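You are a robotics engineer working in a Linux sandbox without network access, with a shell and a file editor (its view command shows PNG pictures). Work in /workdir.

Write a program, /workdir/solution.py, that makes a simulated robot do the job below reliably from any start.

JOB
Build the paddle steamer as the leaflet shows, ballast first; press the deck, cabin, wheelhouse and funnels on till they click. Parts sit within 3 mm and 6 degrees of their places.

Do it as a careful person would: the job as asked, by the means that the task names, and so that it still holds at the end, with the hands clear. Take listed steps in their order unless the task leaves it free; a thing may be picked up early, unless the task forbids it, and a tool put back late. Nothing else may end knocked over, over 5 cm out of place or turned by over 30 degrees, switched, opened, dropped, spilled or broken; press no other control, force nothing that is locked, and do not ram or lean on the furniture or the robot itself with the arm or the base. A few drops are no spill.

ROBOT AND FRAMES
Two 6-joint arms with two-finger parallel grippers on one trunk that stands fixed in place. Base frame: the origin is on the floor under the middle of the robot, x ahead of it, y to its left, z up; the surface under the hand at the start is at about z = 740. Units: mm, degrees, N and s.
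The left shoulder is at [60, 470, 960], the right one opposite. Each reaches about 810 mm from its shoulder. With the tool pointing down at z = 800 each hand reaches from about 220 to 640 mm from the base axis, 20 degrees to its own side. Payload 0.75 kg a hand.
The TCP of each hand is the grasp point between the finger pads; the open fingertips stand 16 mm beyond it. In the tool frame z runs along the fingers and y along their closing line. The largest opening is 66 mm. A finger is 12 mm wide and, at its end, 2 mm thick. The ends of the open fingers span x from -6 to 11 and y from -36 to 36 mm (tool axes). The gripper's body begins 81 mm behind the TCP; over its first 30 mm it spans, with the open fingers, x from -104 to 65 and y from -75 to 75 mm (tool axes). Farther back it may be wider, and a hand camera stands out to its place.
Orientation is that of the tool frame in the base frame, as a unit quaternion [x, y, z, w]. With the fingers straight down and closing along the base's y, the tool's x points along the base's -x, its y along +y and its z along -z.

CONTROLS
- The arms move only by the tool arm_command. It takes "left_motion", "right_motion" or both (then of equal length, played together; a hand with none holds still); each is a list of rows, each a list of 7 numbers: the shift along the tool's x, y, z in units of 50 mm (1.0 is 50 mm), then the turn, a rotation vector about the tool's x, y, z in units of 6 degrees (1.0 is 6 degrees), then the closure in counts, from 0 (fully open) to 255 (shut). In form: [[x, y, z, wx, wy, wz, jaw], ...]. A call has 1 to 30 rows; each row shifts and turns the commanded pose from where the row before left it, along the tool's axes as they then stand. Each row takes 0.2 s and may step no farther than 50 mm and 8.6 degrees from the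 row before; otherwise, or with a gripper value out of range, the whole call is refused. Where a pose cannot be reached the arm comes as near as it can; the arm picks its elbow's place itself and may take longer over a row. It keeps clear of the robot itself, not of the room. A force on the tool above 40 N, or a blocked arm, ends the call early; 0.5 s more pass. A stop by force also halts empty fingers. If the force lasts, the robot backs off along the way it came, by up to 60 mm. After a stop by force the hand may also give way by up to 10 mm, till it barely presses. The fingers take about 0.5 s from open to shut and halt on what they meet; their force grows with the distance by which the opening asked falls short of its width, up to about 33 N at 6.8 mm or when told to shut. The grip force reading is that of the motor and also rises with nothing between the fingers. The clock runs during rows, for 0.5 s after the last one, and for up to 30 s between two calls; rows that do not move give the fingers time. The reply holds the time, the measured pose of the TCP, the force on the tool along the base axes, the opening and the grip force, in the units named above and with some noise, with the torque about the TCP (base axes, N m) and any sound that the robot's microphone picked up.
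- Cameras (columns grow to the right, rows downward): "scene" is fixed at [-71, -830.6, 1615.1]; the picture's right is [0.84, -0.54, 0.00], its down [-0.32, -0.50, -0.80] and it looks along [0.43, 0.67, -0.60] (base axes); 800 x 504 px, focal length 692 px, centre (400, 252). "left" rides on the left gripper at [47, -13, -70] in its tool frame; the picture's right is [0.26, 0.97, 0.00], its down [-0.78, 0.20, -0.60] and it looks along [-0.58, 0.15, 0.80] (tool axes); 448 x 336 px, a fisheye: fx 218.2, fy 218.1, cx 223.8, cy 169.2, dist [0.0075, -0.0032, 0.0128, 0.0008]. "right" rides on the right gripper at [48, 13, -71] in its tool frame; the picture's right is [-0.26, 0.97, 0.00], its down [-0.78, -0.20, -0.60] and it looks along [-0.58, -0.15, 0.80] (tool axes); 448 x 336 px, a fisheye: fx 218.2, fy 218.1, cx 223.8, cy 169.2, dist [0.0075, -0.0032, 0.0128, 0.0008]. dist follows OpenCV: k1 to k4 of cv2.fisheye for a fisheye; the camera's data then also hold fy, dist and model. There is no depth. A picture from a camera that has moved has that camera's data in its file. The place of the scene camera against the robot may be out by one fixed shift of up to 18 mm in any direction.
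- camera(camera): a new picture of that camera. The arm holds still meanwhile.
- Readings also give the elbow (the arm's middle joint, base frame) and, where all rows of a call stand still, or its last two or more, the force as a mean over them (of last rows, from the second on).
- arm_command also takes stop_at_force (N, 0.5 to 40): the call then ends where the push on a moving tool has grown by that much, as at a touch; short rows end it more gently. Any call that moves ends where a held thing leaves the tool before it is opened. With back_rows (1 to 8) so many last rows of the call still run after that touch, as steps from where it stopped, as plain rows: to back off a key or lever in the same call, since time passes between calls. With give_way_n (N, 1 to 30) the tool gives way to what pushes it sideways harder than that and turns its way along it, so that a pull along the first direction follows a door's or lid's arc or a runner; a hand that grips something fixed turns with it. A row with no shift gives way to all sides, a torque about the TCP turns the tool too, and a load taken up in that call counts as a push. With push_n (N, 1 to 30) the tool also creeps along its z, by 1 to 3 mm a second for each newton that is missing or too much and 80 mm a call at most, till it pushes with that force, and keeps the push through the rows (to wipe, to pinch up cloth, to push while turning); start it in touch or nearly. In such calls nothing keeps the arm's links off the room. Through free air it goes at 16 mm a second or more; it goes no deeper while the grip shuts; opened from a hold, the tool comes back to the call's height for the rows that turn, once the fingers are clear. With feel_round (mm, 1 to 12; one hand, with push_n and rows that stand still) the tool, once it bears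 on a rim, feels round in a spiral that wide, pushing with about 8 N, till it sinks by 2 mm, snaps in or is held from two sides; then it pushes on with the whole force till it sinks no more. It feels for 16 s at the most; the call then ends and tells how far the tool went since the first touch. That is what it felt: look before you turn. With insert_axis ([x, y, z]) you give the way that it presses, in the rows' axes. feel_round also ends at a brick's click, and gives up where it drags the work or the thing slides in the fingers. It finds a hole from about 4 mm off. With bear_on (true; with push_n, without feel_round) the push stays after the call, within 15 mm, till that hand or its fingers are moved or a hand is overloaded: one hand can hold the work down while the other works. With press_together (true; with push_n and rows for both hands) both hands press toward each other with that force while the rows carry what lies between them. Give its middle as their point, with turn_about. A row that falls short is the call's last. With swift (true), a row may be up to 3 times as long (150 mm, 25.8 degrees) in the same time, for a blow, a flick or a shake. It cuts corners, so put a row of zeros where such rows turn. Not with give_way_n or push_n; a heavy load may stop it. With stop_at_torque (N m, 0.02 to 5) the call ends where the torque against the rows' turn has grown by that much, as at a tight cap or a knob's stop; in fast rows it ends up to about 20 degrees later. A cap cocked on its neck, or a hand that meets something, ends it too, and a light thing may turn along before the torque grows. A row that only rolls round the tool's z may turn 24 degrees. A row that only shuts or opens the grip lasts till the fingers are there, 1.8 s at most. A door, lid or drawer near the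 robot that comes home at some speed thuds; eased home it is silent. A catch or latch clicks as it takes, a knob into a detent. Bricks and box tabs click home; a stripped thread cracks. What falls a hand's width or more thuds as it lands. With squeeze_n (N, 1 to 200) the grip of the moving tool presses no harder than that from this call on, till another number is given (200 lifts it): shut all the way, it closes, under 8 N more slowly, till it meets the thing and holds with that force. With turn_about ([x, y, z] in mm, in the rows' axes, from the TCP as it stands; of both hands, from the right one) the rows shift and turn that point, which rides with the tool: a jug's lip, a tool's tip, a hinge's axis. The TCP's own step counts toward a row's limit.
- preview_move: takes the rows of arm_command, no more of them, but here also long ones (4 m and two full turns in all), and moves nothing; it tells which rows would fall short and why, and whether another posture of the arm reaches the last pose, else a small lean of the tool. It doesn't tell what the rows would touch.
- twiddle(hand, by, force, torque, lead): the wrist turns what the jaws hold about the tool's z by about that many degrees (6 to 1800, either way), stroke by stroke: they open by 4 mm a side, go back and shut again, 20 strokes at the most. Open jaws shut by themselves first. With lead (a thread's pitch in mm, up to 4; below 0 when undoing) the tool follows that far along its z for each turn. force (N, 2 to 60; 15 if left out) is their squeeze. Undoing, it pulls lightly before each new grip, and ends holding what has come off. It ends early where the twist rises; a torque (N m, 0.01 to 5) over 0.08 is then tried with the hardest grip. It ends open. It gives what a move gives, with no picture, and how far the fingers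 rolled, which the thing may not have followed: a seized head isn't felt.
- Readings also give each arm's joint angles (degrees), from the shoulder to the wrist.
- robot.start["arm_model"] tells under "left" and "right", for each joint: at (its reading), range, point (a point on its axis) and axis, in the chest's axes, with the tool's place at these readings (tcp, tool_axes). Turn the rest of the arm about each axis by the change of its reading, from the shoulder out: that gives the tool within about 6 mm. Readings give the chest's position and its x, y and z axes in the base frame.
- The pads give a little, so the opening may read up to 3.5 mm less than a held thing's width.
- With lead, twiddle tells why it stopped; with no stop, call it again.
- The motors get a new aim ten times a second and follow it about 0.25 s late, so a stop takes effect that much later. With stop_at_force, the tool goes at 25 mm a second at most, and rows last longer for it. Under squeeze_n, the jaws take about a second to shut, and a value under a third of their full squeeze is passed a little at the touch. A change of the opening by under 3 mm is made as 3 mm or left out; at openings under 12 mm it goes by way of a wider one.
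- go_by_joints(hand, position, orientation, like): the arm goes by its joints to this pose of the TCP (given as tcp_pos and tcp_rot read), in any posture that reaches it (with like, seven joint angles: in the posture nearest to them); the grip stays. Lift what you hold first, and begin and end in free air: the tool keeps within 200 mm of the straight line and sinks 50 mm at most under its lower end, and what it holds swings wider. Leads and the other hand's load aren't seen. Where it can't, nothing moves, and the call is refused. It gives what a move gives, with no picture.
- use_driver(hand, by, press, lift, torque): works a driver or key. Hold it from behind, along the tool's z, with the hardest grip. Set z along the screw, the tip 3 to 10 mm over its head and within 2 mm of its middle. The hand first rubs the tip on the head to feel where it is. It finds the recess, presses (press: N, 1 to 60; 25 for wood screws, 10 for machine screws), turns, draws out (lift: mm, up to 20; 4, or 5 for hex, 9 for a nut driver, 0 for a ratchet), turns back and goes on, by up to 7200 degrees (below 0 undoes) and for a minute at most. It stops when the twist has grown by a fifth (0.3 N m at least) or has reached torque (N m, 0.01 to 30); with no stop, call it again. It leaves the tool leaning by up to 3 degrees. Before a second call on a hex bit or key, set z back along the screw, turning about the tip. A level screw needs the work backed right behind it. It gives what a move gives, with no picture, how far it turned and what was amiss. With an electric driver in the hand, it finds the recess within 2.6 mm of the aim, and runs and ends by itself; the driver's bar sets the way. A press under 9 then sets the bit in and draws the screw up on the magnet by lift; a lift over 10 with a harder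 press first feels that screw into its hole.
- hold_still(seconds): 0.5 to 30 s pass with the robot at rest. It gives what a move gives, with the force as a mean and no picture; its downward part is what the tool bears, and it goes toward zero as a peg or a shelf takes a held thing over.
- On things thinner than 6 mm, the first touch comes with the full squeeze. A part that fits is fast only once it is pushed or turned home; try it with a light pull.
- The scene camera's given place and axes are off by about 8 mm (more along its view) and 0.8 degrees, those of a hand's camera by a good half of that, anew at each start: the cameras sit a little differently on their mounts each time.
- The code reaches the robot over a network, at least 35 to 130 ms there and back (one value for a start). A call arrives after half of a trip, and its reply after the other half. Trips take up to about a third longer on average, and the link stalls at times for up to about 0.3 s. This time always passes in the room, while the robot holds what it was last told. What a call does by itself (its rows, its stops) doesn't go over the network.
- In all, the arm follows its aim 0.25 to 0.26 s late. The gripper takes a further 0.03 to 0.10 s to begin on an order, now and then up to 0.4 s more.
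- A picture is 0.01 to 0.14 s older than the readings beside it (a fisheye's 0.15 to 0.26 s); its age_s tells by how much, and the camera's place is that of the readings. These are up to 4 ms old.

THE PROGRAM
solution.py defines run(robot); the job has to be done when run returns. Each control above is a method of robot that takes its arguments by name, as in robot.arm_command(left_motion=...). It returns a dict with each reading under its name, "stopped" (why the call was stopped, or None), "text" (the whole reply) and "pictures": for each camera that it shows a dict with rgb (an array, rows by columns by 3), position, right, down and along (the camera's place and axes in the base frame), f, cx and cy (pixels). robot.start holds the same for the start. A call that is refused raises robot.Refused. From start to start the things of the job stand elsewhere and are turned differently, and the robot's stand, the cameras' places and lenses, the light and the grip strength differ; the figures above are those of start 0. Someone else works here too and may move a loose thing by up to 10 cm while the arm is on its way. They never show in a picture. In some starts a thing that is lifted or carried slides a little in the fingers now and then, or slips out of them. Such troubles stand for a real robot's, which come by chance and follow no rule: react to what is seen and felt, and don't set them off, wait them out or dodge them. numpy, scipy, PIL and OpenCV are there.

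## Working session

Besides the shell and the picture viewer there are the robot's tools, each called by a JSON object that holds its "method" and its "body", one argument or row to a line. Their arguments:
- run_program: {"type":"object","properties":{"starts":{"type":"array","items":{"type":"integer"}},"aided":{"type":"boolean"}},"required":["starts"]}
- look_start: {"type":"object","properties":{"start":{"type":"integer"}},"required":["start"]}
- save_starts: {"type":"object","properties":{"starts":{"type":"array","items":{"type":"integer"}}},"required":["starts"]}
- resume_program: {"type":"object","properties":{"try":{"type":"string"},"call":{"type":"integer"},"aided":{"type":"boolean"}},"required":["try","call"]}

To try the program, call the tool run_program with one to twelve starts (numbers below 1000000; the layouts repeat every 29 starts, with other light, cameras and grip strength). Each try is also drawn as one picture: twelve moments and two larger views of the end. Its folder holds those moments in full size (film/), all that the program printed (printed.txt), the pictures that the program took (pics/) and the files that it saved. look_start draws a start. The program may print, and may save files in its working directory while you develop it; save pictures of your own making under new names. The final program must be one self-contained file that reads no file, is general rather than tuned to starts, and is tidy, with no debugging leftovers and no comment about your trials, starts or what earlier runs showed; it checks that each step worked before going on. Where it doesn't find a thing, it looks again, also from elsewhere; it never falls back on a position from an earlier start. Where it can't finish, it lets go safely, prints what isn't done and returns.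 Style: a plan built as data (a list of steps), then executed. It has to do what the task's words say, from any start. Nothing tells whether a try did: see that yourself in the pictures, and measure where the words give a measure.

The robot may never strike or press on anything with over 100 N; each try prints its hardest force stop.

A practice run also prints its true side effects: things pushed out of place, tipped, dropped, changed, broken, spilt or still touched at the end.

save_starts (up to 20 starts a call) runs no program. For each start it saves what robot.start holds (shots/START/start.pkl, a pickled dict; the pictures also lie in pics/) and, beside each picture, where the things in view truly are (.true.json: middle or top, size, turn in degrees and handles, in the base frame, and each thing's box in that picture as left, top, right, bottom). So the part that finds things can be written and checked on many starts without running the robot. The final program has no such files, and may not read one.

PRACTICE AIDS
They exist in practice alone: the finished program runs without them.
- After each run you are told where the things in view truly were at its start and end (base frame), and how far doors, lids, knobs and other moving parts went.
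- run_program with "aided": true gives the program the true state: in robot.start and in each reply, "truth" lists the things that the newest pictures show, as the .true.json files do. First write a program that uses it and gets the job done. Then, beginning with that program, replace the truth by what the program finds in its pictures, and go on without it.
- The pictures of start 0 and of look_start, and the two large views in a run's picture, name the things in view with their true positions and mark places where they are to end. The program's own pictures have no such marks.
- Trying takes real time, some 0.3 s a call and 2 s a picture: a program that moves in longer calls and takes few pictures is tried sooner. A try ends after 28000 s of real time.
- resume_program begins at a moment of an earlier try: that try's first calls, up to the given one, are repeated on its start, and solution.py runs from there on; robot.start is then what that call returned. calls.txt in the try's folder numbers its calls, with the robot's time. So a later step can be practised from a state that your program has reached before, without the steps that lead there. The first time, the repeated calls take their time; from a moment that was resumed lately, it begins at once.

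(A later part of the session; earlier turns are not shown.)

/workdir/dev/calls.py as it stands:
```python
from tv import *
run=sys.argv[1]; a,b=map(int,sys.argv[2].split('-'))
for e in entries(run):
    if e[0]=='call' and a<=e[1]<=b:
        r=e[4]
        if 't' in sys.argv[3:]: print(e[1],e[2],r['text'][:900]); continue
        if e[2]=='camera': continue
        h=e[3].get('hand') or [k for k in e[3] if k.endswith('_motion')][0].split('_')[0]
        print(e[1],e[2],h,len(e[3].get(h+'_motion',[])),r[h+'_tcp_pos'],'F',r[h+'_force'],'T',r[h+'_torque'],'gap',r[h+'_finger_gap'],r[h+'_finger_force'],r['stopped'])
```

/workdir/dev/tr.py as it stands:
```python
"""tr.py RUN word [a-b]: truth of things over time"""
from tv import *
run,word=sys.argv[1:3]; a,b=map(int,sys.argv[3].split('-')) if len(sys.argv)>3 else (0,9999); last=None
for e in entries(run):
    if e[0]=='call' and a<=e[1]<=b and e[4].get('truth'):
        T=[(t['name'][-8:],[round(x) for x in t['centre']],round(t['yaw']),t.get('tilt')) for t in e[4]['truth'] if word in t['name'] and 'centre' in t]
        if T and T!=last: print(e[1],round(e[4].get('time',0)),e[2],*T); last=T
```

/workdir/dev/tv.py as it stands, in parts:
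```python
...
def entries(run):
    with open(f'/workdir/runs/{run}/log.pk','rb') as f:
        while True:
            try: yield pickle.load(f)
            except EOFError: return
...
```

```bash
cd /workdir/dev; export OMP_NUM_THREADS=1 OPENBLAS_NUM_THREADS=1; python ok.py '027*'; cd ..; echo; sed -n '/== wheelhouse/,/== mast/p' runs/027_start66/trace.txt | cut -c1-190 | grep -v "boat  q"
```

```text
027_start58 698 OK old [] 0 mishaps
027_start59 796 OK old [] 2 mishaps
027_start60 977 OK old [] 7 mishaps
027_start61 921 ['pennant0@921:[-1.  -0.6  0. ] yaw-1 tilt180'] old [] 8 mishaps
027_start62 668 ['wheelhouse0:unseen', 'mast0:unseen', 'funnel top0:unseen', 'funnel top1:unseen', 'pennant0:unseen'] old [] 25 mishaps
027_start63 771 OK old [] 2 mishaps
027_start64 761 OK old [] 1 mishaps
027_start66 818 OK old [] 4 mishaps
027_start67 753 OK old ['funnel1@716'] 1 mishaps
027_start68 653 OK old [] 0 mishaps
027_start70 853 ['pennant0@853:[0. 0. 0.] yaw-1 tilt180'] old [] 4 mishaps
027_start77 761 ['pennant0@761:[ 0.  -0.4  0. ] yaw-1 tilt180'] old [] 1 mishaps

502 968s == wheelhouse cpu[96.77]
509 985s find wheelhouse score[1.39]
513 995s last wheelhouse score[1.31] moved[-0.2 1.2 -0.2 -0.0 -0.1 -0.0] cost[0.55] tilt[7.53]
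517 1001s grip wheelhouse gap[35.20] width[37] miss[0.0 -0.1 -0.7 -0.2 -0.0 -0.0] shut[0.7 -1.1 -0.4 0.4 0.2 -0.0]
520 1009s held wheelhouse best[0] q[0.3 0.2 0.2 0.2 -0.1 -0.1] change[0.0 -0.0 -0.0 -0.0 0.0 -0.0] grip[] plumb[-0.1 0.0 1.0]
520 1009s aim wheelhouse off[-0.4 -0.9 33.3 0.3 -0.4 -0.5]
526 1016s held wheelhouse best[0] q[0.3 0.3 0.3 0.3 -0.1 -0.1] change[-0.3 -0.0 -0.1 -0.0 -0.0 -0.0] grip[] plumb[-0.1 0.0 1.0]
526 1016s aim wheelhouse off[0.1 -1.5 15.6 -0.1 -0.2 -0.1]
529 1021s over  off[0.1 0.4 15.6]
530 1023s in  off[0.1 -0.6 4.3] want[4.30]
531 1025s seat  off[-1.4 0.0 -0.8]
532 1026s press  push[10] F[0.6 -1.9 9.2] went[0.4 -0.3 0.0 -0.1 -0.1 0.0]
533 1027s press  push[15] F[0.2 -1.7 15.4] went[0.4 -0.3 0.0 -0.3 -0.1 0.1]
534 1028s press  push[20] F[0.5 -0.9 19.6] went[0.5 -0.2 0.0 -0.2 -0.1 0.1]
535 1029s press  push[25] F[0.8 -1.6 25.3] went[0.5 -0.2 -0.3 -0.3 -0.1 0.1]
536 1030s press  push[30] F[1.4 -1.4 25.8] went[0.4 0.4 -1.0 -0.3 0.1 -0.0]
537 1031s press  push[35] F[1.7 -3.4 29.4] went[0.3 2.3 -8.8 0.5 0.1 -0.2]
538 1032s press  push[40] F[1.8 -2.7 35.0] went[0.4 2.4 -8.7 0.5 0.1 -0.2]
539 1033s   ! stopped in row 2 (left hand): the force on the tool passed its limit at 41 N (the readings are from after the stop); the commanded pose is now the measured one [] 
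541 1035s MISHAP the wheelhouse does not go home 
541 1035s == wheelhouse cpu[99.75]
543 1040s held wheelhouse best[0] q[0.2 0.1 0.1 0.1 -0.2 -0.2] change[0.3 -0.0 0.1 -0.0 -0.0 0.0] grip[] plumb[-0.1 0.0 1.0]
543 1040s aim wheelhouse off[0.9 -4.9 31.6 0.1 -0.2 0.0]
549 1047s held wheelhouse best[0] q[0.2 0.1 0.1 0.1 -0.1 -0.2] change[0.2 0.0 0.1 0.0 -0.1 -0.0] grip[] plumb[-0.1 0.0 1.0]
549 1047s aim wheelhouse off[-0.2 -0.4 14.0 0.1 -0.2 0.1]
549 1047s over  off[-0.2 -0.4 14.0]
550 1050s in  off[-1.7 0.0 5.5] want[4.30]
551 1052s seat  off[-1.3 0.8 -0.8]
552 1052s press  push[10] F[1.2 -1.1 1.3] went[-1.1 2.1 -6.4 0.5 0.3 0.0]
553 1054s press  push[15] F[0.1 -0.6 7.3] went[-1.5 3.5 -8.8 0.8 0.4 0.0]
554 1054s press  push[20] F[-0.6 1.1 15.8] went[-1.4 3.5 -8.8 0.9 0.3 0.0]
555 1056s press  push[25] F[0.2 -0.5 19.7] went[-1.3 3.5 -8.8 0.9 0.3 0.0]
556 1057s press  push[30] F[1.1 0.7 27.5] went[-1.2 3.5 -8.8 0.9 0.3 0.0]
557 1058s press  push[35] F[-0.6 2.2 34.0] went[-1.1 3.6 -8.7 0.9 0.3 0.0]
558 1059s press  push[40] F[-1.2 2.9 35.7] went[-1.0 3.6 -8.7 0.9 0.3 0.0]
559 1060s   ! stopped in row 2 (left hand): the force on the tool passed its limit at 41 N (the readings are from after the stop); the commanded pose is now the measured one [] 
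561 1062s MISHAP the wheelhouse does not go home 
561 1062s == wheelhouse cpu[101.78]
569 1082s reboat  moved[0.0 6.0 0.0 0.0 -0.0 -0.0]
576 1105s held wheelhouse best[0] q[0.2 0.1 0.1 0.1 -0.2 -0.3] change[0.0 0.0 0.0 0.0 0.0 0.0] grip[] plumb[-0.1 0.0 1.0]
576 1105s aim wheelhouse off[0.7 -1.4 33.5 0.1 -0.5 -0.2]
580 1110s held wheelhouse best[0] q[0.3 0.2 0.2 0.2 -0.1 -0.3] change[0.0 0.0 0.0 0.0 -0.0 -0.0] grip[] plumb[-0.1 0.0 1.0]
580 1110s aim wheelhouse off[0.1 0.1 14.3 0.3 -0.3 0.2]
580 1110s over  off[0.1 0.1 14.3]
581 1112s in  off[-1.5 0.3 6.1] want[4.30]
582 1114s seat  off[-1.3 0.5 -2.8]
583 1115s press  push[10] F[1.3 -0.3 6.6] went[-0.1 0.6 -1.9 0.1 0.1 0.1]
584 1116s press  push[15] F[-0.7 -1.3 10.7] went[-0.5 1.6 -5.4 0.5 0.2 0.1]
585 1117s press  push[20] F[0.1 -0.4 18.1] went[-0.4 1.6 -5.4 0.4 0.2 0.1]
586 1118s press  push[25] F[-0.6 2.1 21.2] went[-0.4 1.6 -5.3 0.4 0.2 0.1]
587 1119s press  push[30] F[-2.2 3.0 25.5] went[-0.3 1.6 -5.3 0.5 0.2 0.1]
588 1120s press  push[35] F[-1.3 2.6 32.2] went[-0.2 1.7 -5.3 0.4 0.2 0.1]
589 1121s press  push[40] F[0.2 2.9 38.1] went[-0.2 1.7 -5.3 0.4 0.3 0.1]
590 1122s press  push[45] F[0.2 0.3 37.5] went[-0.1 1.9 -6.1 0.5 0.2 0.0]
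591 1124s MISHAP the wheelhouse does not go home 
591 1124s == wheelhouse cpu[106.95]
593 1128s held wheelhouse best[0] q[0.2 0.1 0.1 0.1 -0.1 -0.3] change[-0.1 0.0 -0.0 0.0 -0.1 -0.0] grip[] plumb[-0.1 0.0 1.0]
593 1128s aim wheelhouse off[-0.5 -2.8 32.0 -0.1 0.1 0.3]
598 1134s held wheelhouse best[0] q[0.2 0.2 0.2 0.2 -0.1 -0.3] change[0.1 0.0 0.1 0.0 -0.0 0.0] grip[] plumb[-0.1 0.0 1.0]
598 1134s aim wheelhouse off[0.2 -0.4 13.2 0.1 -0.2 0.1]
598 1134s over  off[0.2 -0.4 13.2]
599 1136s in  off[-1.6 -0.8 4.5] want[4.30]
600 1138s seat  off[-1.5 -0.6 -1.5]
601 1139s press  push[10] F[0.3 -1.0 0.6] went[-0.7 1.9 -7.2 0.8 0.3 -0.0]
602 1140s press  push[15] F[0.2 -0.7 10.2] went[-0.7 1.9 -7.7 0.8 0.3 -0.0]
603 1141s press  push[20] F[-0.7 2.1 16.5] went[-0.6 2.0 -7.6 0.8 0.3 -0.0]
604 1142s press  push[25] F[0.1 -0.7 19.6] went[-0.5 2.1 -7.6 0.9 0.3 -0.0]
605 1143s press  push[30] F[1.1 -1.2 28.2] went[-0.4 2.0 -7.6 0.8 0.3 -0.0]
606 1144s press  push[35] F[0.6 1.7 34.8] went[-0.4 2.0 -7.6 0.7 0.3 0.1]
607 1145s press  push[40] F[-0.4 0.6 37.8] went[-0.3 2.1 -7.6 0.7 0.4 0.0]
608 1146s   ! stopped in row 2 (left hand): the force on the tool passed its limit at 41 N (the readings are from after the stop); the commanded pose is now the measured one [] 
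610 1148s MISHAP the wheelhouse does not go home 
610 1148s == wheelhouse cpu[109.01]
613 1158s held wheelhouse best[0] q[0.2 0.1 0.1 0.1 0.0 -0.3] change[-0.0 0.0 0.0 0.0 -0.0 0.0] grip[] plumb[-0.1 0.0 1.0]
613 1158s put wheelhouse tilt[7.71] at[420.0 460.0 740.0]
616 1162s down  miss[0.4 0.2 -1.2 -0.0 0.1 0.2]
619 1166s == wheelhouse cpu[110.61]
624 1175s find wheelhouse score[1.31]
627 1181s last wheelhouse score[1.27] moved[-0.8 0.2 -0.3 -0.0 -0.0 0.1] cost[5.04] tilt[37.71]
631 1187s grip wheelhouse gap[36.80] width[37] miss[0.6 -0.1 -0.4 0.0 0.6 0.1] shut[-0.1 0.1 -0.1 -0.1 -0.1 -0.0]
634 1195s held wheelhouse best[0] q[1.3 1.2 1.2 0.8 0.9 1.0] change[-0.1 0.1 0.7 -0.3 0.2 0.1] grip[] plumb[-0.6 -0.0 0.8]
634 1195s put wheelhouse tilt[48.21] at[420.0 460.0 740.0]
637 1200s down  miss[1.4 0.0 1.5 0.2 -0.5 -0.1]
640 1204s == wheelhouse cpu[112.64]
645 1216s find wheelhouse score[1.47]
648 1222s last wheelhouse score[1.24] moved[0.3 -0.6 -0.4 0.1 -0.0 0.0] cost[0.32] tilt[0.07]
651 1226s grip wheelhouse gap[35.20] width[37] miss[-0.1 -0.6 -1.7 0.0 0.1 -0.1] shut[-0.0 0.1 -0.1 -0.0 -0.0 -0.0]
655 1235s held wheelhouse best[0] q[1.2 1.1 1.1 1.1 0.9 0.9] change[-0.2 0.1 -0.2 -0.0 0.3 0.2] grip[] plumb[-0.0 -0.0 1.0]
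655 1235s aim wheelhouse off[-2.1 -1.0 28.6 0.4 0.4 -0.1]
661 1242s held wheelhouse best[0] q[1.2 1.1 1.1 1.1 0.9 0.9] change[-0.1 0.1 -0.3 -0.0 0.1 0.2] grip[] plumb[-0.0 -0.0 1.0]
661 1242s aim wheelhouse off[-0.0 0.2 13.7 -0.3 0.0 0.0]
661 1242s over  off[-0.0 0.2 13.7]
662 1245s in  off[-0.5 0.6 4.3] want[4.30]
663 1246s seat  off[-0.5 0.4 0.8]
664 1247s press  push[10] F[-0.5 0.2 6.6] went[0.1 0.2 -0.2 0.1 -0.0 -0.0]
665 1248s press  push[15] F[-0.4 0.1 12.9] went[0.2 0.3 -0.2 0.1 -0.0 0.0]
666 1249s press  push[20] F[1.4 -2.9 20.4] went[0.2 0.3 -0.3 0.1 -0.0 0.0]
667 1250s   !  ['heard: snap'] 
667 1250s press  push[25] F[1.5 -3.3 23.8] went[0.7 0.2 -1.2 0.0 -0.0 0.1]
671 1255s == mast cpu[115.56]
```

```bash
cd /workdir/dev; export OMP_NUM_THREADS=1 OPENBLAS_NUM_THREADS=1; for s in 61 70 77; do sed -n '/== pennant/,$p' ../runs/027_start$s/trace.txt | grep -v "boat  q" | grep -E "find|last|grip |put|MISH|touch|held" | cut -c1-170 | head -44; echo; done; python tr.py 027_start77 pennant;  python tv.py 027_start66 509,513,520,613,624,627 z50
```

```text
730 1419s find pennant score[1.30]
733 1427s last pennant score[1.39] moved[-0.2 1.2 -1.0 -1.5 1.2 0.4] cost[13.74] tilt[7.83]
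736 1432s touch pennant spare[0.74] rise[2.52] F[-2.5 -0.2 5.4]
738 1434s grip pennant gap[21.50] width[21.80] miss[-0.3 0.7 0.0 -0.2 0.1 0.0] shut[0.4 -0.2 -0.1 0.1 0.1 0.1]
741 1440s held pennant best[0] q[1.5 1.4 1.4 1.4 1.2 1.2] change[0.8 0.2 0.8 0.0 1.0 -0.8] grip[] plumb[0.1 -0.1 1.0]
741 1440s put pennant tilt[9.00] at[375.3 -355.4 746.0]
752 1457s find pennant score[1.33]
755 1465s last pennant score[1.03] moved[-1.5 2.7 -1.2 0.2 -0.5 0.2] cost[8.55] tilt[46.66]
758 1470s touch pennant spare[2.17] rise[3.10] F[-8.1 0.4 14.1]
760 1473s grip pennant gap[0.00] width[12] miss[0.9 0.2 0.5 -0.1 0.2 0.1] shut[-0.2 -0.7 -0.0 0.2 -0.1 0.0]
762 1476s MISHAP the fingers missed the pennant 
768 1489s find pennant score[1.27]
772 1499s last pennant score[1.13] moved[-1.5 0.3 1.5 1.0 0.4 0.5] cost[9.83] tilt[42.49]
775 1503s grip pennant gap[21.80] width[12] miss[-0.1 0.1 -11.7 1.3 0.3 -0.3] shut[-0.0 -0.0 0.0 0.0 0.0 0.0]
777 1506s MISHAP the fingers missed the pennant 
782 1516s find pennant score[1.34]
786 1526s last pennant score[1.23] moved[0.1 -1.2 0.7 1.3 0.9 0.4] cost[11.49] tilt[43.32]
789 1530s touch pennant spare[2.30] rise[11.01] F[0.7 -3.4 18.3]
792 1534s grip pennant gap[0.00] width[12] miss[-3.2 -0.2 -0.5 -0.2 -0.0 -0.3] shut[2.2 0.4 0.0 -0.1 0.6 0.1]
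794 1537s MISHAP the fingers missed the pennant 
799 1547s find pennant score[1.34]
802 1554s last pennant score[1.27] moved[0.2 0.8 -1.4 0.6 1.8 -0.0] cost[13.45] tilt[9.17]
805 1559s touch pennant spare[2.24] rise[2.82] F[-4.9 -1.0 13.4]
807 1561s grip pennant gap[21.50] width[21.80] miss[0.3 0.5 0.9 -0.1 0.4 -0.2] shut[-0.3 -0.6 0.0 0.2 -0.1 -0.2]
810 1570s held pennant best[0] q[1.4 1.4 1.4 1.4 1.2 1.2] change[0.5 0.0 0.7 -0.0 -0.3 0.3] grip[] plumb[-0.1 0.1 1.0]
810 1570s put pennant tilt[8.88] at[420.5 -476.0 746.0]
821 1587s find pennant score[1.33]
825 1598s last pennant score[1.04] moved[2.3 1.7 -1.4 -0.2 -0.2 0.0] cost[8.18] tilt[45.28]
829 1603s grip pennant gap[0.00] width[12] miss[-0.7 -0.3 -2.1 -0.1 0.2 0.0] shut[-0.2 -0.1 -0.2 0.0 -0.0 -0.1]
831 1606s MISHAP the fingers missed the pennant 
836 1617s find pennant score[1.28]
839 1625s last pennant score[1.00] moved[0.6 1.0 0.5 0.6 0.2 0.0] cost[9.02] tilt[45.25]
842 1629s touch pennant spare[1.53] rise[4.02] F[-8.1 -2.4 14.3]
844 1632s grip pennant gap[0.00] width[12] miss[-0.5 0.1 0.6 0.1 0.2 -0.1] shut[-0.3 0.4 -0.1 -0.2 -0.1 -0.0]
846 1635s MISHAP the fingers missed the pennant 
851 1646s find pennant score[1.28]
854 1653s last pennant score[1.08] moved[-1.6 -0.5 0.6 -0.2 0.5 -0.1] cost[10.61] tilt[42.38]
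857 1657s touch pennant spare[1.80] rise[4.13] F[-2.4 1.8 8.3]
859 1660s grip pennant gap[0.00] width[12] miss[-0.5 -0.0 -0.6 -0.0 0.1 -0.0] shut[0.2 0.2 -0.2 -0.1 0.1 -0.0]
861 1663s MISHAP the fingers missed the pennant 
866 1673s find pennant score[1.29]
870 1686s last pennant score[1.18] moved[-1.9 1.9 0.5 0.2 -0.2 0.5] cost[9.26] tilt[36.49]
874 1691s grip pennant gap[11.80] width[12] miss[0.6 0.3 -2.3 -0.2 0.1 0.1] shut[0.2 -0.2 -0.0 0.1 0.0 -0.0]
878 1703s held pennant best[1] q[1.1 1.4 1.4 1.4 1.2 1.2] change[0.8 -0.1 -0.6 1.4 6.9 1.1] grip[] plumb[-0.5 0.4 0.8]

684 1386s find pennant score[1.27]
687 1394s last pennant score[1.37] moved[-1.3 -0.5 0.6 -2.0 0.8 -1.2] cost[14.78] tilt[8.55]
690 1399s touch pennant spare[1.74] rise[-0.67] F[-1.5 0.5 5.7]
692 1402s grip pennant gap[21.80] width[21.80] miss[-0.4 0.4 0.4 -0.2 -0.0 -0.4] shut[0.3 0.2 -0.1 -0.1 0.1 0.2]
695 1408s held pennant best[0] q[1.5 1.4 1.4 1.4 1.2 1.2] change[0.2 0.3 0.7 -0.2 1.1 0.1] grip[] plumb[-0.0 0.1 1.0]
695 1408s put pennant tilt[7.87] at[375.6 -436.3 746.0]
706 1426s find pennant score[1.28]
709 1434s last pennant score[0.28] moved[-0.0 0.3 -0.2 -0.3 0.2 0.0] cost[9.17] tilt[46.44]
709 1434s MISHAP the pennant is not where it was 
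715 1447s find pennant score[1.24]
718 1455s last pennant score[1.06] moved[0.6 2.4 -0.4 -0.6 0.0 -0.2] cost[10.39] tilt[42.42]
721 1460s touch pennant spare[0.46] rise[2.38] F[-0.3 1.2 7.1]
723 1462s grip pennant gap[0.00] width[12] miss[-1.1 -0.1 -0.1 -0.1 0.3 0.1] shut[-0.0 0.2 -0.6 0.0 0.0 0.1]
725 1466s MISHAP the fingers missed the pennant 
730 1476s find pennant score[1.26]
734 1487s last pennant score[1.14] moved[-2.4 -2.4 -0.7 0.1 -0.2 -0.1] cost[9.39] tilt[36.49]
737 1492s touch pennant spare[0.97] rise[-0.70] F[-2.3 0.6 3.1]
740 1496s grip pennant gap[11.00] width[12] miss[-1.3 -0.9 0.1 0.2 -0.0 -0.3] shut[0.8 0.7 -0.0 -0.2 0.2 0.3]
744 1505s held pennant best[1] q[0.8 1.4 1.4 1.4 1.2 1.2] change[1.0 -0.2 2.2 2.2 9.4 3.1] grip[] plumb[-0.5 0.4 0.8]
744 1505s MISHAP the pennant has swung in the fingers 
747 1514s held pennant best[0] q[1.4 1.4 1.4 1.4 1.2 1.2] change[-0.1 0.0 0.1 0.1 0.5 0.2] grip[] plumb[-0.5 0.4 0.8]
747 1514s put pennant tilt[27.68] at[344.7 -275.4 746.0]
758 1532s find pennant score[1.23]
762 1543s last pennant score[1.16] moved[-0.1 0.9 0.0 0.3 -0.3 -0.2] cost[13.65] tilt[8.30]
765 1547s touch pennant spare[1.99] rise[0.06] F[-1.1 -0.6 7.8]
768 1551s grip pennant gap[22.10] width[21.80] miss[-0.1 0.1 0.4 0.0 0.2 0.1] shut[0.2 -0.3 -0.2 0.1 0.1 -0.0]
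771 1560s held pennant best[0] q[1.2 1.2 1.2 1.2 1.1 1.1] change[0.8 0.7 0.7 -0.3 0.5 -0.8] grip[] plumb[-0.1 0.1 1.0]
771 1560s put pennant tilt[8.65] at[376.0 -359.5 746.0]
782 1578s find pennant score[1.20]
786 1587s last pennant score[1.17] moved[-0.4 -5.0 -0.7 0.6 0.2 0.8] cost[10.40] tilt[42.48]
789 1592s touch pennant spare[0.20] rise[2.40] F[-2.3 -1.9 7.1]
792 1596s grip pennant gap[0.00] width[12] miss[-1.9 -0.3 0.3 -0.3 0.4 0.0] shut[0.6 0.2 -0.5 -0.0 0.2 -0.0]
794 1599s MISHAP the fingers missed the pennant 
799 1610s find pennant score[1.29]
803 1619s last pennant score[0.87] moved[-0.1 3.8 -0.7 0.1 -0.5 0.4] cost[9.31] tilt[42.38]
806 1624s touch pennant spare[0.38] rise[0.03] F[-2.8 0.9 6.1]
809 1628s grip pennant gap[11.80] width[12] miss[0.4 -0.3 -0.3 0.1 0.0 -0.1] shut[-0.1 -0.1 -0.0 0.0 0.0 -0.1]
812 1636s held pennant best[2] q[1.0 1.3 1.3 1.3 1.1 1.1] change[1.9 0.3 -0.2 1.4 -6.0 -0.3] grip[] plumb[0.6 0.4 0.7]
812 1636s put pennant tilt[51.00] at[357.0 -268.7 740.0]
823 1656s find pennant score[1.32]
826 1660s last pennant score[1.34] moved[-0.4 1.2 0.2 0.6 -0.2 0.7] cost[0.45] tilt[0.05]
830 1666s grip pennant gap[11.50] width[12] miss[0.3 -0.1 -0.8 0.2 0.1 0.0] shut[-0.3 -0.2 -0.1 0.1 -0.0 -0.1]
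833 1674s held pennant best[0] q[1.3 1.2 1.2 1.2 1.0 1.0] change[0.1 0.1 0.2 0.1 0.3 -0.3] grip[] plumb[-0.0 -0.0 1.0]
837 1679s held pennant best[0] q[1.3 1.3 1.3 1.3 1.1 1.1] change[0.3 0.0 0.1 0.1 0.6 -0.3] grip[] plumb[-0.0 -0.0 1.0]

676 1291s find pennant score[1.11]
679 1297s last pennant score[1.21] moved[-1.4 -0.5 1.2 0.6 -2.4 0.8] cost[13.37] tilt[6.09]
682 1301s grip pennant gap[21.40] width[21.80] miss[-0.7 0.0 -0.9 -0.0 0.0 -0.0] shut[-0.1 0.1 -0.0 -0.0 -0.1 -0.0]
685 1308s held pennant best[1] q[1.2 1.3 1.3 1.3 1.2 1.2] change[-1.1 0.4 3.5 1.5 -2.4 0.3] grip[] plumb[0.0 -0.1 1.0]
685 1308s put pennant tilt[8.88] at[434.1 -452.4 746.0]
696 1324s find pennant score[1.14]
700 1336s last pennant score[0.98] moved[-0.6 1.7 -0.3 -0.5 -0.1 -0.3] cost[9.99] tilt[42.38]
703 1340s touch pennant spare[0.49] rise[0.83] F[-1.5 -0.4 3.1]
706 1344s grip pennant gap[11.50] width[12] miss[-0.1 -0.9 1.1 0.2 0.1 0.1] shut[0.0 0.0 -0.2 -0.0 0.0 0.0]
709 1353s held pennant best[1] q[1.1 1.3 1.3 1.3 1.1 1.1] change[0.3 0.1 2.0 0.9 -5.1 -0.8] grip[] plumb[0.6 0.4 0.7]
709 1353s put pennant tilt[50.27] at[430.2 -465.9 740.0]
720 1374s find pennant score[1.25]
723 1379s last pennant score[1.33] moved[0.0 -0.2 0.1 -0.3 -0.3 0.4] cost[0.45] tilt[0.07]
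727 1384s grip pennant gap[11.50] width[12] miss[0.8 0.5 -1.0 0.1 0.0 0.0] shut[-0.2 -0.5 -0.0 0.1 -0.0 0.1]
730 1391s held pennant best[0] q[1.2 1.2 1.2 1.2 0.9 0.9] change[-0.1 0.1 0.1 -0.1 -0.1 -0.2] grip[] plumb[-0.0 -0.0 1.0]
736 1398s held pennant best[0] q[1.3 1.2 1.3 1.3 1.0 1.0] change[0.1 0.1 0.1 -0.0 0.4 -0.1] grip[] plumb[-0.0 -0.0 1.0]

1 1 go_by_joints (' pennant', [390, -441, 744], 42, 90)
682 1301 arm_command (' pennant', [389, -440, 744], 42, 89)
683 1303 arm_command (' pennant', [390, -440, 772], 42, 90)
684 1308 arm_command (' pennant', [410, -461, 768], -14, 77)
686 1308 go_by_joints (' pennant', [409, -461, 768], -15, 77)
687 1310 arm_command (' pennant', [411, -462, 752], -15, 79)
688 1312 arm_command (' pennant', [410, -462, 748], -15, 79)
689 1313 arm_command (' pennant', [409, -462, 748], -15, 79)
690 1314 arm_command (' pennant', [409, -459, 744], -14, 90)
706 1344 arm_command (' pennant', [407, -461, 745], -9, 92)
707 1346 arm_command (' pennant', [408, -460, 773], -9, 92)
708 1353 arm_command (' pennant', [411, -460, 775], -31, 174)
711 1355 arm_command (' pennant', [411, -460, 757], -32, 179)
712 1357 arm_command (' pennant', [412, -460, 751], -32, 180)
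727 1384 arm_command (' pennant', [411, -460, 751], -32, 180)
728 1386 arm_command (' pennant', [412, -461, 781], -32, 180)
729 1391 arm_command (' pennant', [274, -107, 905], -92, 180)
731 1392 go_by_joints (' pennant', [275, -107, 905], -92, 180)
732 1394 arm_command (' pennant', [276, -105, 888], -93, 180)
733 1396 arm_command (' pennant', [275, -106, 888], -93, 179)
734 1397 arm_command (' pennant', [275, -108, 886], -93, 179)
735 1398 arm_command (' pennant', [276, -105, 887], -93, 180)
737 1400 arm_command (' pennant', [275, -107, 887], -93, 180)
738 1402 arm_command (' pennant', [275, -107, 887], -93, 179)
740 1405 arm_command (' pennant', [276, -105, 877], -92, 180)
741 1407 arm_command (' pennant', [276, -105, 859], -92, 179)
742 1409 arm_command (' pennant', [275, -107, 859], -92, 180)
```

View /workdir/v/m.png

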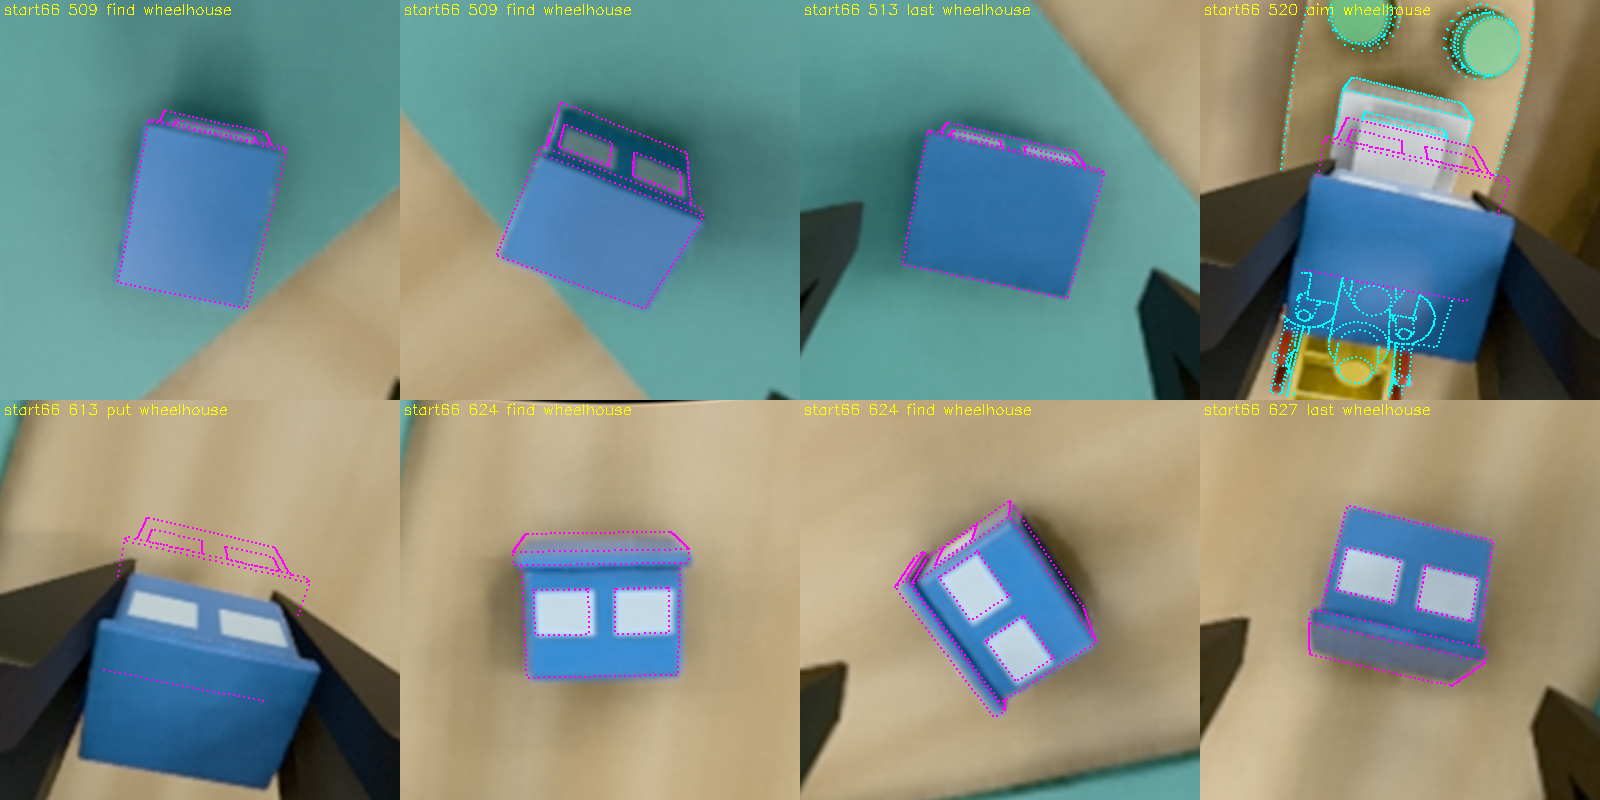

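```bash
cd /workdir/dev; export OMP_NUM_THREADS=1 OPENBLAS_NUM_THREADS=1; python tr.py 027_start66 wheelhouse 505-545; python calls.py 027_start66 514-520;  python - <<'E'
from tv import *
import glob
R={}
for p in sorted(glob.glob('/workdir/runs/02[3-7]*')):
    run=os.path.basename(p)
    for e in entries(run):
        if e[0]=='trace' and e[2]=='held':
            k=e[6]; R.setdefault(e[3],[]).append((float(k['q'].max()),run[-8:] if 0 else run[:3]+run[9:],e[1]))
            if np.linalg.norm(k['change'][3:])>6 or np.linalg.norm(k['change'][:3])>6: print('  big',run,e[1],e[3],k['best'],k['q'].round(2),k['change'].round(1))
for k,v in R.items():
    v.sort(); print(k,len(v),'median %.2f'%v[len(v)//2][0],[(round(a,2),b,c) for a,b,c in v[:(16 if k=='wheelhouse' else 6)]])
E
```

```text
505 980 arm_command ('eelhouse', [610, 319, 763], 112, 0)
517 1001 arm_command ('eelhouse', [611, 319, 763], 112, 0)
518 1003 arm_command ('eelhouse', [610, 319, 794], 112, 0)
519 1009 arm_command ('eelhouse', [276, -33, 869], 90, 13)
522 1012 arm_command ('eelhouse', [276, -33, 851], 90, 13)
524 1015 arm_command ('eelhouse', [276, -32, 851], 90, 14)
527 1018 arm_command ('eelhouse', [276, -32, 852], 90, 14)
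529 1021 arm_command ('eelhouse', [276, -31, 852], 90, 14)
530 1023 arm_command ('eelhouse', [276, -31, 840], 90, 14)
531 1025 arm_command ('eelhouse', [275, -31, 835], 90, 14)
532 1026 arm_command ('eelhouse', [275, -31, 835], 90, 13)
537 1031 arm_command ('eelhouse', [275, -29, 834], 90, 8)
542 1040 arm_command ('eelhouse', [277, -31, 875], 90, 7)
545 1043 arm_command ('eelhouse', [274, -27, 857], 90, 7)
514 go_by_joints left 0 [605.5, 326.3, 802.4] F [3.9, -0.8, 0.1] T [0.03, 0.04, 0.07] gap 58.9 0.1 None
515 arm_command left 6 [609.9, 323.2, 771.6] F [2.6, -0.7, -0.5] T [0.02, 0.05, -0.01] gap 58.9 0.1 None
516 arm_command left 4 [608.1, 323.5, 771.5] F [-1.2, 0.3, -0.7] T [0.01, -0.02, -0.01] gap 58.9 0.1 None
517 arm_command left 2 [609.4, 323.3, 771.9] F [3.8, -1.3, 1.5] T [0.02, 0.08, 0.06] gap 35.2 33.3 None
518 arm_command left 6 [608.9, 323.1, 802.8] F [-3.2, 0.0, -0.3] T [-0.03, 0.0, 0.03] gap 35.2 32.4 None
519 arm_command left 28 [280.7, -32.1, 863.9] F [0.5, -2.2, -0.7] T [0.03, 0.02, -0.01] gap 35.2 33.0 None
  big 023_start30 310 barrel 1 [1.18 1.23 1.21 1.05 0.86 0.84] [-0.8  0.   2.6 -1.   6.  -0.1]
  big 023_start56 281 deck 2 [0.74 0.82 1.21 1.2  0.99 0.99] [-0.   0.1  6.   0.2  1.9  0.1]
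  big 024_start42 185 ballast 3 [1.27 1.4  1.4  1.4  1.19 1.19] [-2.1  0.2  2.1  2.2 -7.1 -0.4]
  big 025_start33 495 funnel 2 [0.84 1.05 1.11 0.5  1.03 0.51] [-0.1 -0.   6.1  1.8  1.4  1.6]
  big 026_start43 196 wheel 2 [0.93 1.46 1.47 1.46 1.24 1.24] [0.1 0.  8.4 0.2 3.  0.1]
  big 026_start45 546 funnel 2 [0.91 1.13 1.13 1.13 0.9  0.9 ] [-2.4 -0.3  5.9 -0.1 -0.9 -0.9]
  big 026_start45 660 funnel 2 [1.1  1.43 1.43 1.43 1.23 1.23] [-2.  -0.2  6.9 -0.5 -1.1 -0.4]
  big 026_start47 588 funnel top 4 [0.6  0.53 0.62 0.49 0.75 0.72] [ -6.1   0.2   4.7   0.4 -19.8   0.5]
  big 026_start49 165 ballast 1 [1.12 1.28 1.28 1.27 1.05 1.05] [ 0.  -0.  -0.8 -2.4  6.4  1.2]
  big 026_start49 296 deck 3 [0.86 0.8  1.04 1.04 0.82 0.82] [ 1.4  0.1  5.9 -0.1  0.8  0. ]
  big 026_start49 478 funnel 1 [0.95 1.   0.83 0.68 0.8  0.46] [-0.6  0.4  0.6  1.2  6.3  0.8]
  big 027_start59 131 hull 3 [1.12 1.32 1.37 1.66 1.47 1.47] [ 0.5 -0.2  5.3 -1.4 -7.1 -0.2]
  big 027_start61 878 pennant 1 [1.13 1.41 1.4  1.4  1.24 1.24] [ 0.8 -0.1 -0.6  1.4  6.9  1.1]
  big 027_start64 127 hull 3 [1.28 1.42 1.74 1.74 1.55 1.55] [-0.4  0.9  1.1 -5.4 -3.7  0. ]
  big 027_start66 116 hull 3 [0.96 1.07 1.17 1.24 1.13 1.13] [-0.3  1.3  0.1 -6.7 -0.7  1.6]
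  big 027_start70 744 pennant 1 [0.82 1.35 1.35 1.35 1.19 1.19] [ 1.  -0.2  2.2  2.2  9.4  3.1]
  big 027_start70 812 pennant 2 [0.96 1.29 1.29 1.29 1.07 1.07] [ 1.9  0.3 -0.2  1.4 -6.  -0.3]
  big 027_start77 232 deck 3 [0.79 0.78 0.99 0.99 0.77 0.77] [-5.   0.3  4.7  0.6  1.9 -2.2]
hull 39 median 1.65 [(1.04, '02436', 143), (1.13, '02665', 140), (1.24, '02766', 116), (1.4, '02437', 209), (1.48, '02646', 136), (1.49, '02331', 111)]
ballast 173 median 0.89 [(0.38, '02646', 163), (0.39, '02354', 167), (0.4, '02331', 141), (0.4, '02357', 193), (0.41, '02357', 199), (0.42, '02759', 161)]
wheel 76 median 1.54 [(1.39, '02440', 195), (1.4, '02440', 198), (1.42, '02759', 216), (1.43, '02352', 249), (1.44, '02647', 194), (1.44, '02352', 243)]
deck 153 median 1.22 [(0.99, '02777', 232), (1.02, '02331', 222), (1.03, '02761', 298), (1.03, '02767', 307), (1.03, '02643', 222), (1.03, '02763', 260)]
barrel 165 median 1.29 [(1.1, '02357', 334), (1.11, '02357', 328), (1.12, '02438', 418), (1.13, '02354', 383), (1.13, '02649', 356), (1.14, '02764', 343)]
lifebuoy 157 median 1.23 [(1.03, '02356', 391), (1.03, '02643', 410), (1.04, '02645', 463), (1.04, '02331', 406), (1.05, '02759', 390), (1.07, '02768', 347)]
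cabin 76 median 1.53 [(1.12, '02357', 446), (1.15, '02438', 540), (1.19, '02357', 451), (1.24, '02438', 543), (1.28, '02767', 484), (1.32, '02647', 396)]
funnel 252 median 1.40 [(0.63, '02357', 554), (0.69, '02357', 559), (0.78, '02442', 647), (0.81, '02442', 653), (0.81, '02352', 574), (0.82, '02352', 577)]
wheelhouse 88 median 1.50 [(0.2, '02766', 543), (0.21, '02766', 613), (0.22, '02766', 549), (0.24, '02766', 593), (0.25, '02766', 576), (0.25, '02766', 598), (0.26, '02766', 580), (0.31, '02766', 520), (0.34, '02766', 526), (1.19, '02767', 618), (1.19, '02766', 655), (1.2, '02767', 615), (1.21, '02766', 661), (1.26, '02766', 634), (1.33, '02438', 727), (1.34, '02763', 628)]
mast 70 median 1.25 [(0.95, '02533', 613), (1.05, '02760', 852), (1.05, '02643', 670), (1.05, '02533', 607), (1.06, '02759', 693), (1.06, '02768', 559)]
funnel top 144 median 1.33 [(0.66, '02647', 595), (0.75, '02647', 588), (1.08, '02357', 679), (1.11, '02759', 752), (1.12, '02344', 762), (1.14, '02770', 674)]
pennant 83 median 1.35 [(1.15, '02645', 857), (1.19, '02645', 851), (1.23, '02777', 730), (1.23, '02770', 771), (1.24, '02649', 694), (1.25, '02649', 699)]
```

```bash
cd /workdir/dev; export OMP_NUM_THREADS=1 OPENBLAS_NUM_THREADS=1; python tv.py 027_start77 676,679,685,696,700,709 027_start61 730,733,741 z24; python tr.py 027_start61 pennant | awk '{print}' | head -60 | cut -c1-90 | awk 'NR%2==1'
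```

```text
1 1 go_by_joints (' pennant', [363, -273, 744], 82, 90)
739 1436 arm_command (' pennant', [363, -272, 773], 82, 89)
743 1442 arm_command (' pennant', [351, -364, 747], 56, 76)
746 1446 arm_command (' pennant', [352, -365, 744], 58, 90)
808 1563 arm_command (' pennant', [353, -364, 774], 59, 90)
812 1572 arm_command (' pennant', [414, -462, 747], -48, 77)
815 1577 arm_command (' pennant', [413, -460, 744], -45, 90)
844 1632 arm_command (' pennant', [397, -467, 744], -38, 90)
874 1691 arm_command (' pennant', [391, -472, 745], -46, 92)
876 1700 arm_command (' pennant', [414, -470, 811], -153, 136)
879 1704 go_by_joints (' pennant', [416, -465, 772], -105, 174)
881 1708 arm_command (' pennant', [414, -462, 752], -103, 177)
896 1735 arm_command (' pennant', [414, -462, 751], -104, 179)
898 1742 arm_command (' pennant', [278, -114, 903], -90, 180)
901 1745 arm_command (' pennant', [281, -109, 887], -90, 178)
903 1748 arm_command (' pennant', [281, -110, 887], -90, 179)
906 1752 arm_command (' pennant', [281, -110, 878], -90, 179)
908 1755 arm_command (' pennant', [280, -111, 859], -90, 180)
```

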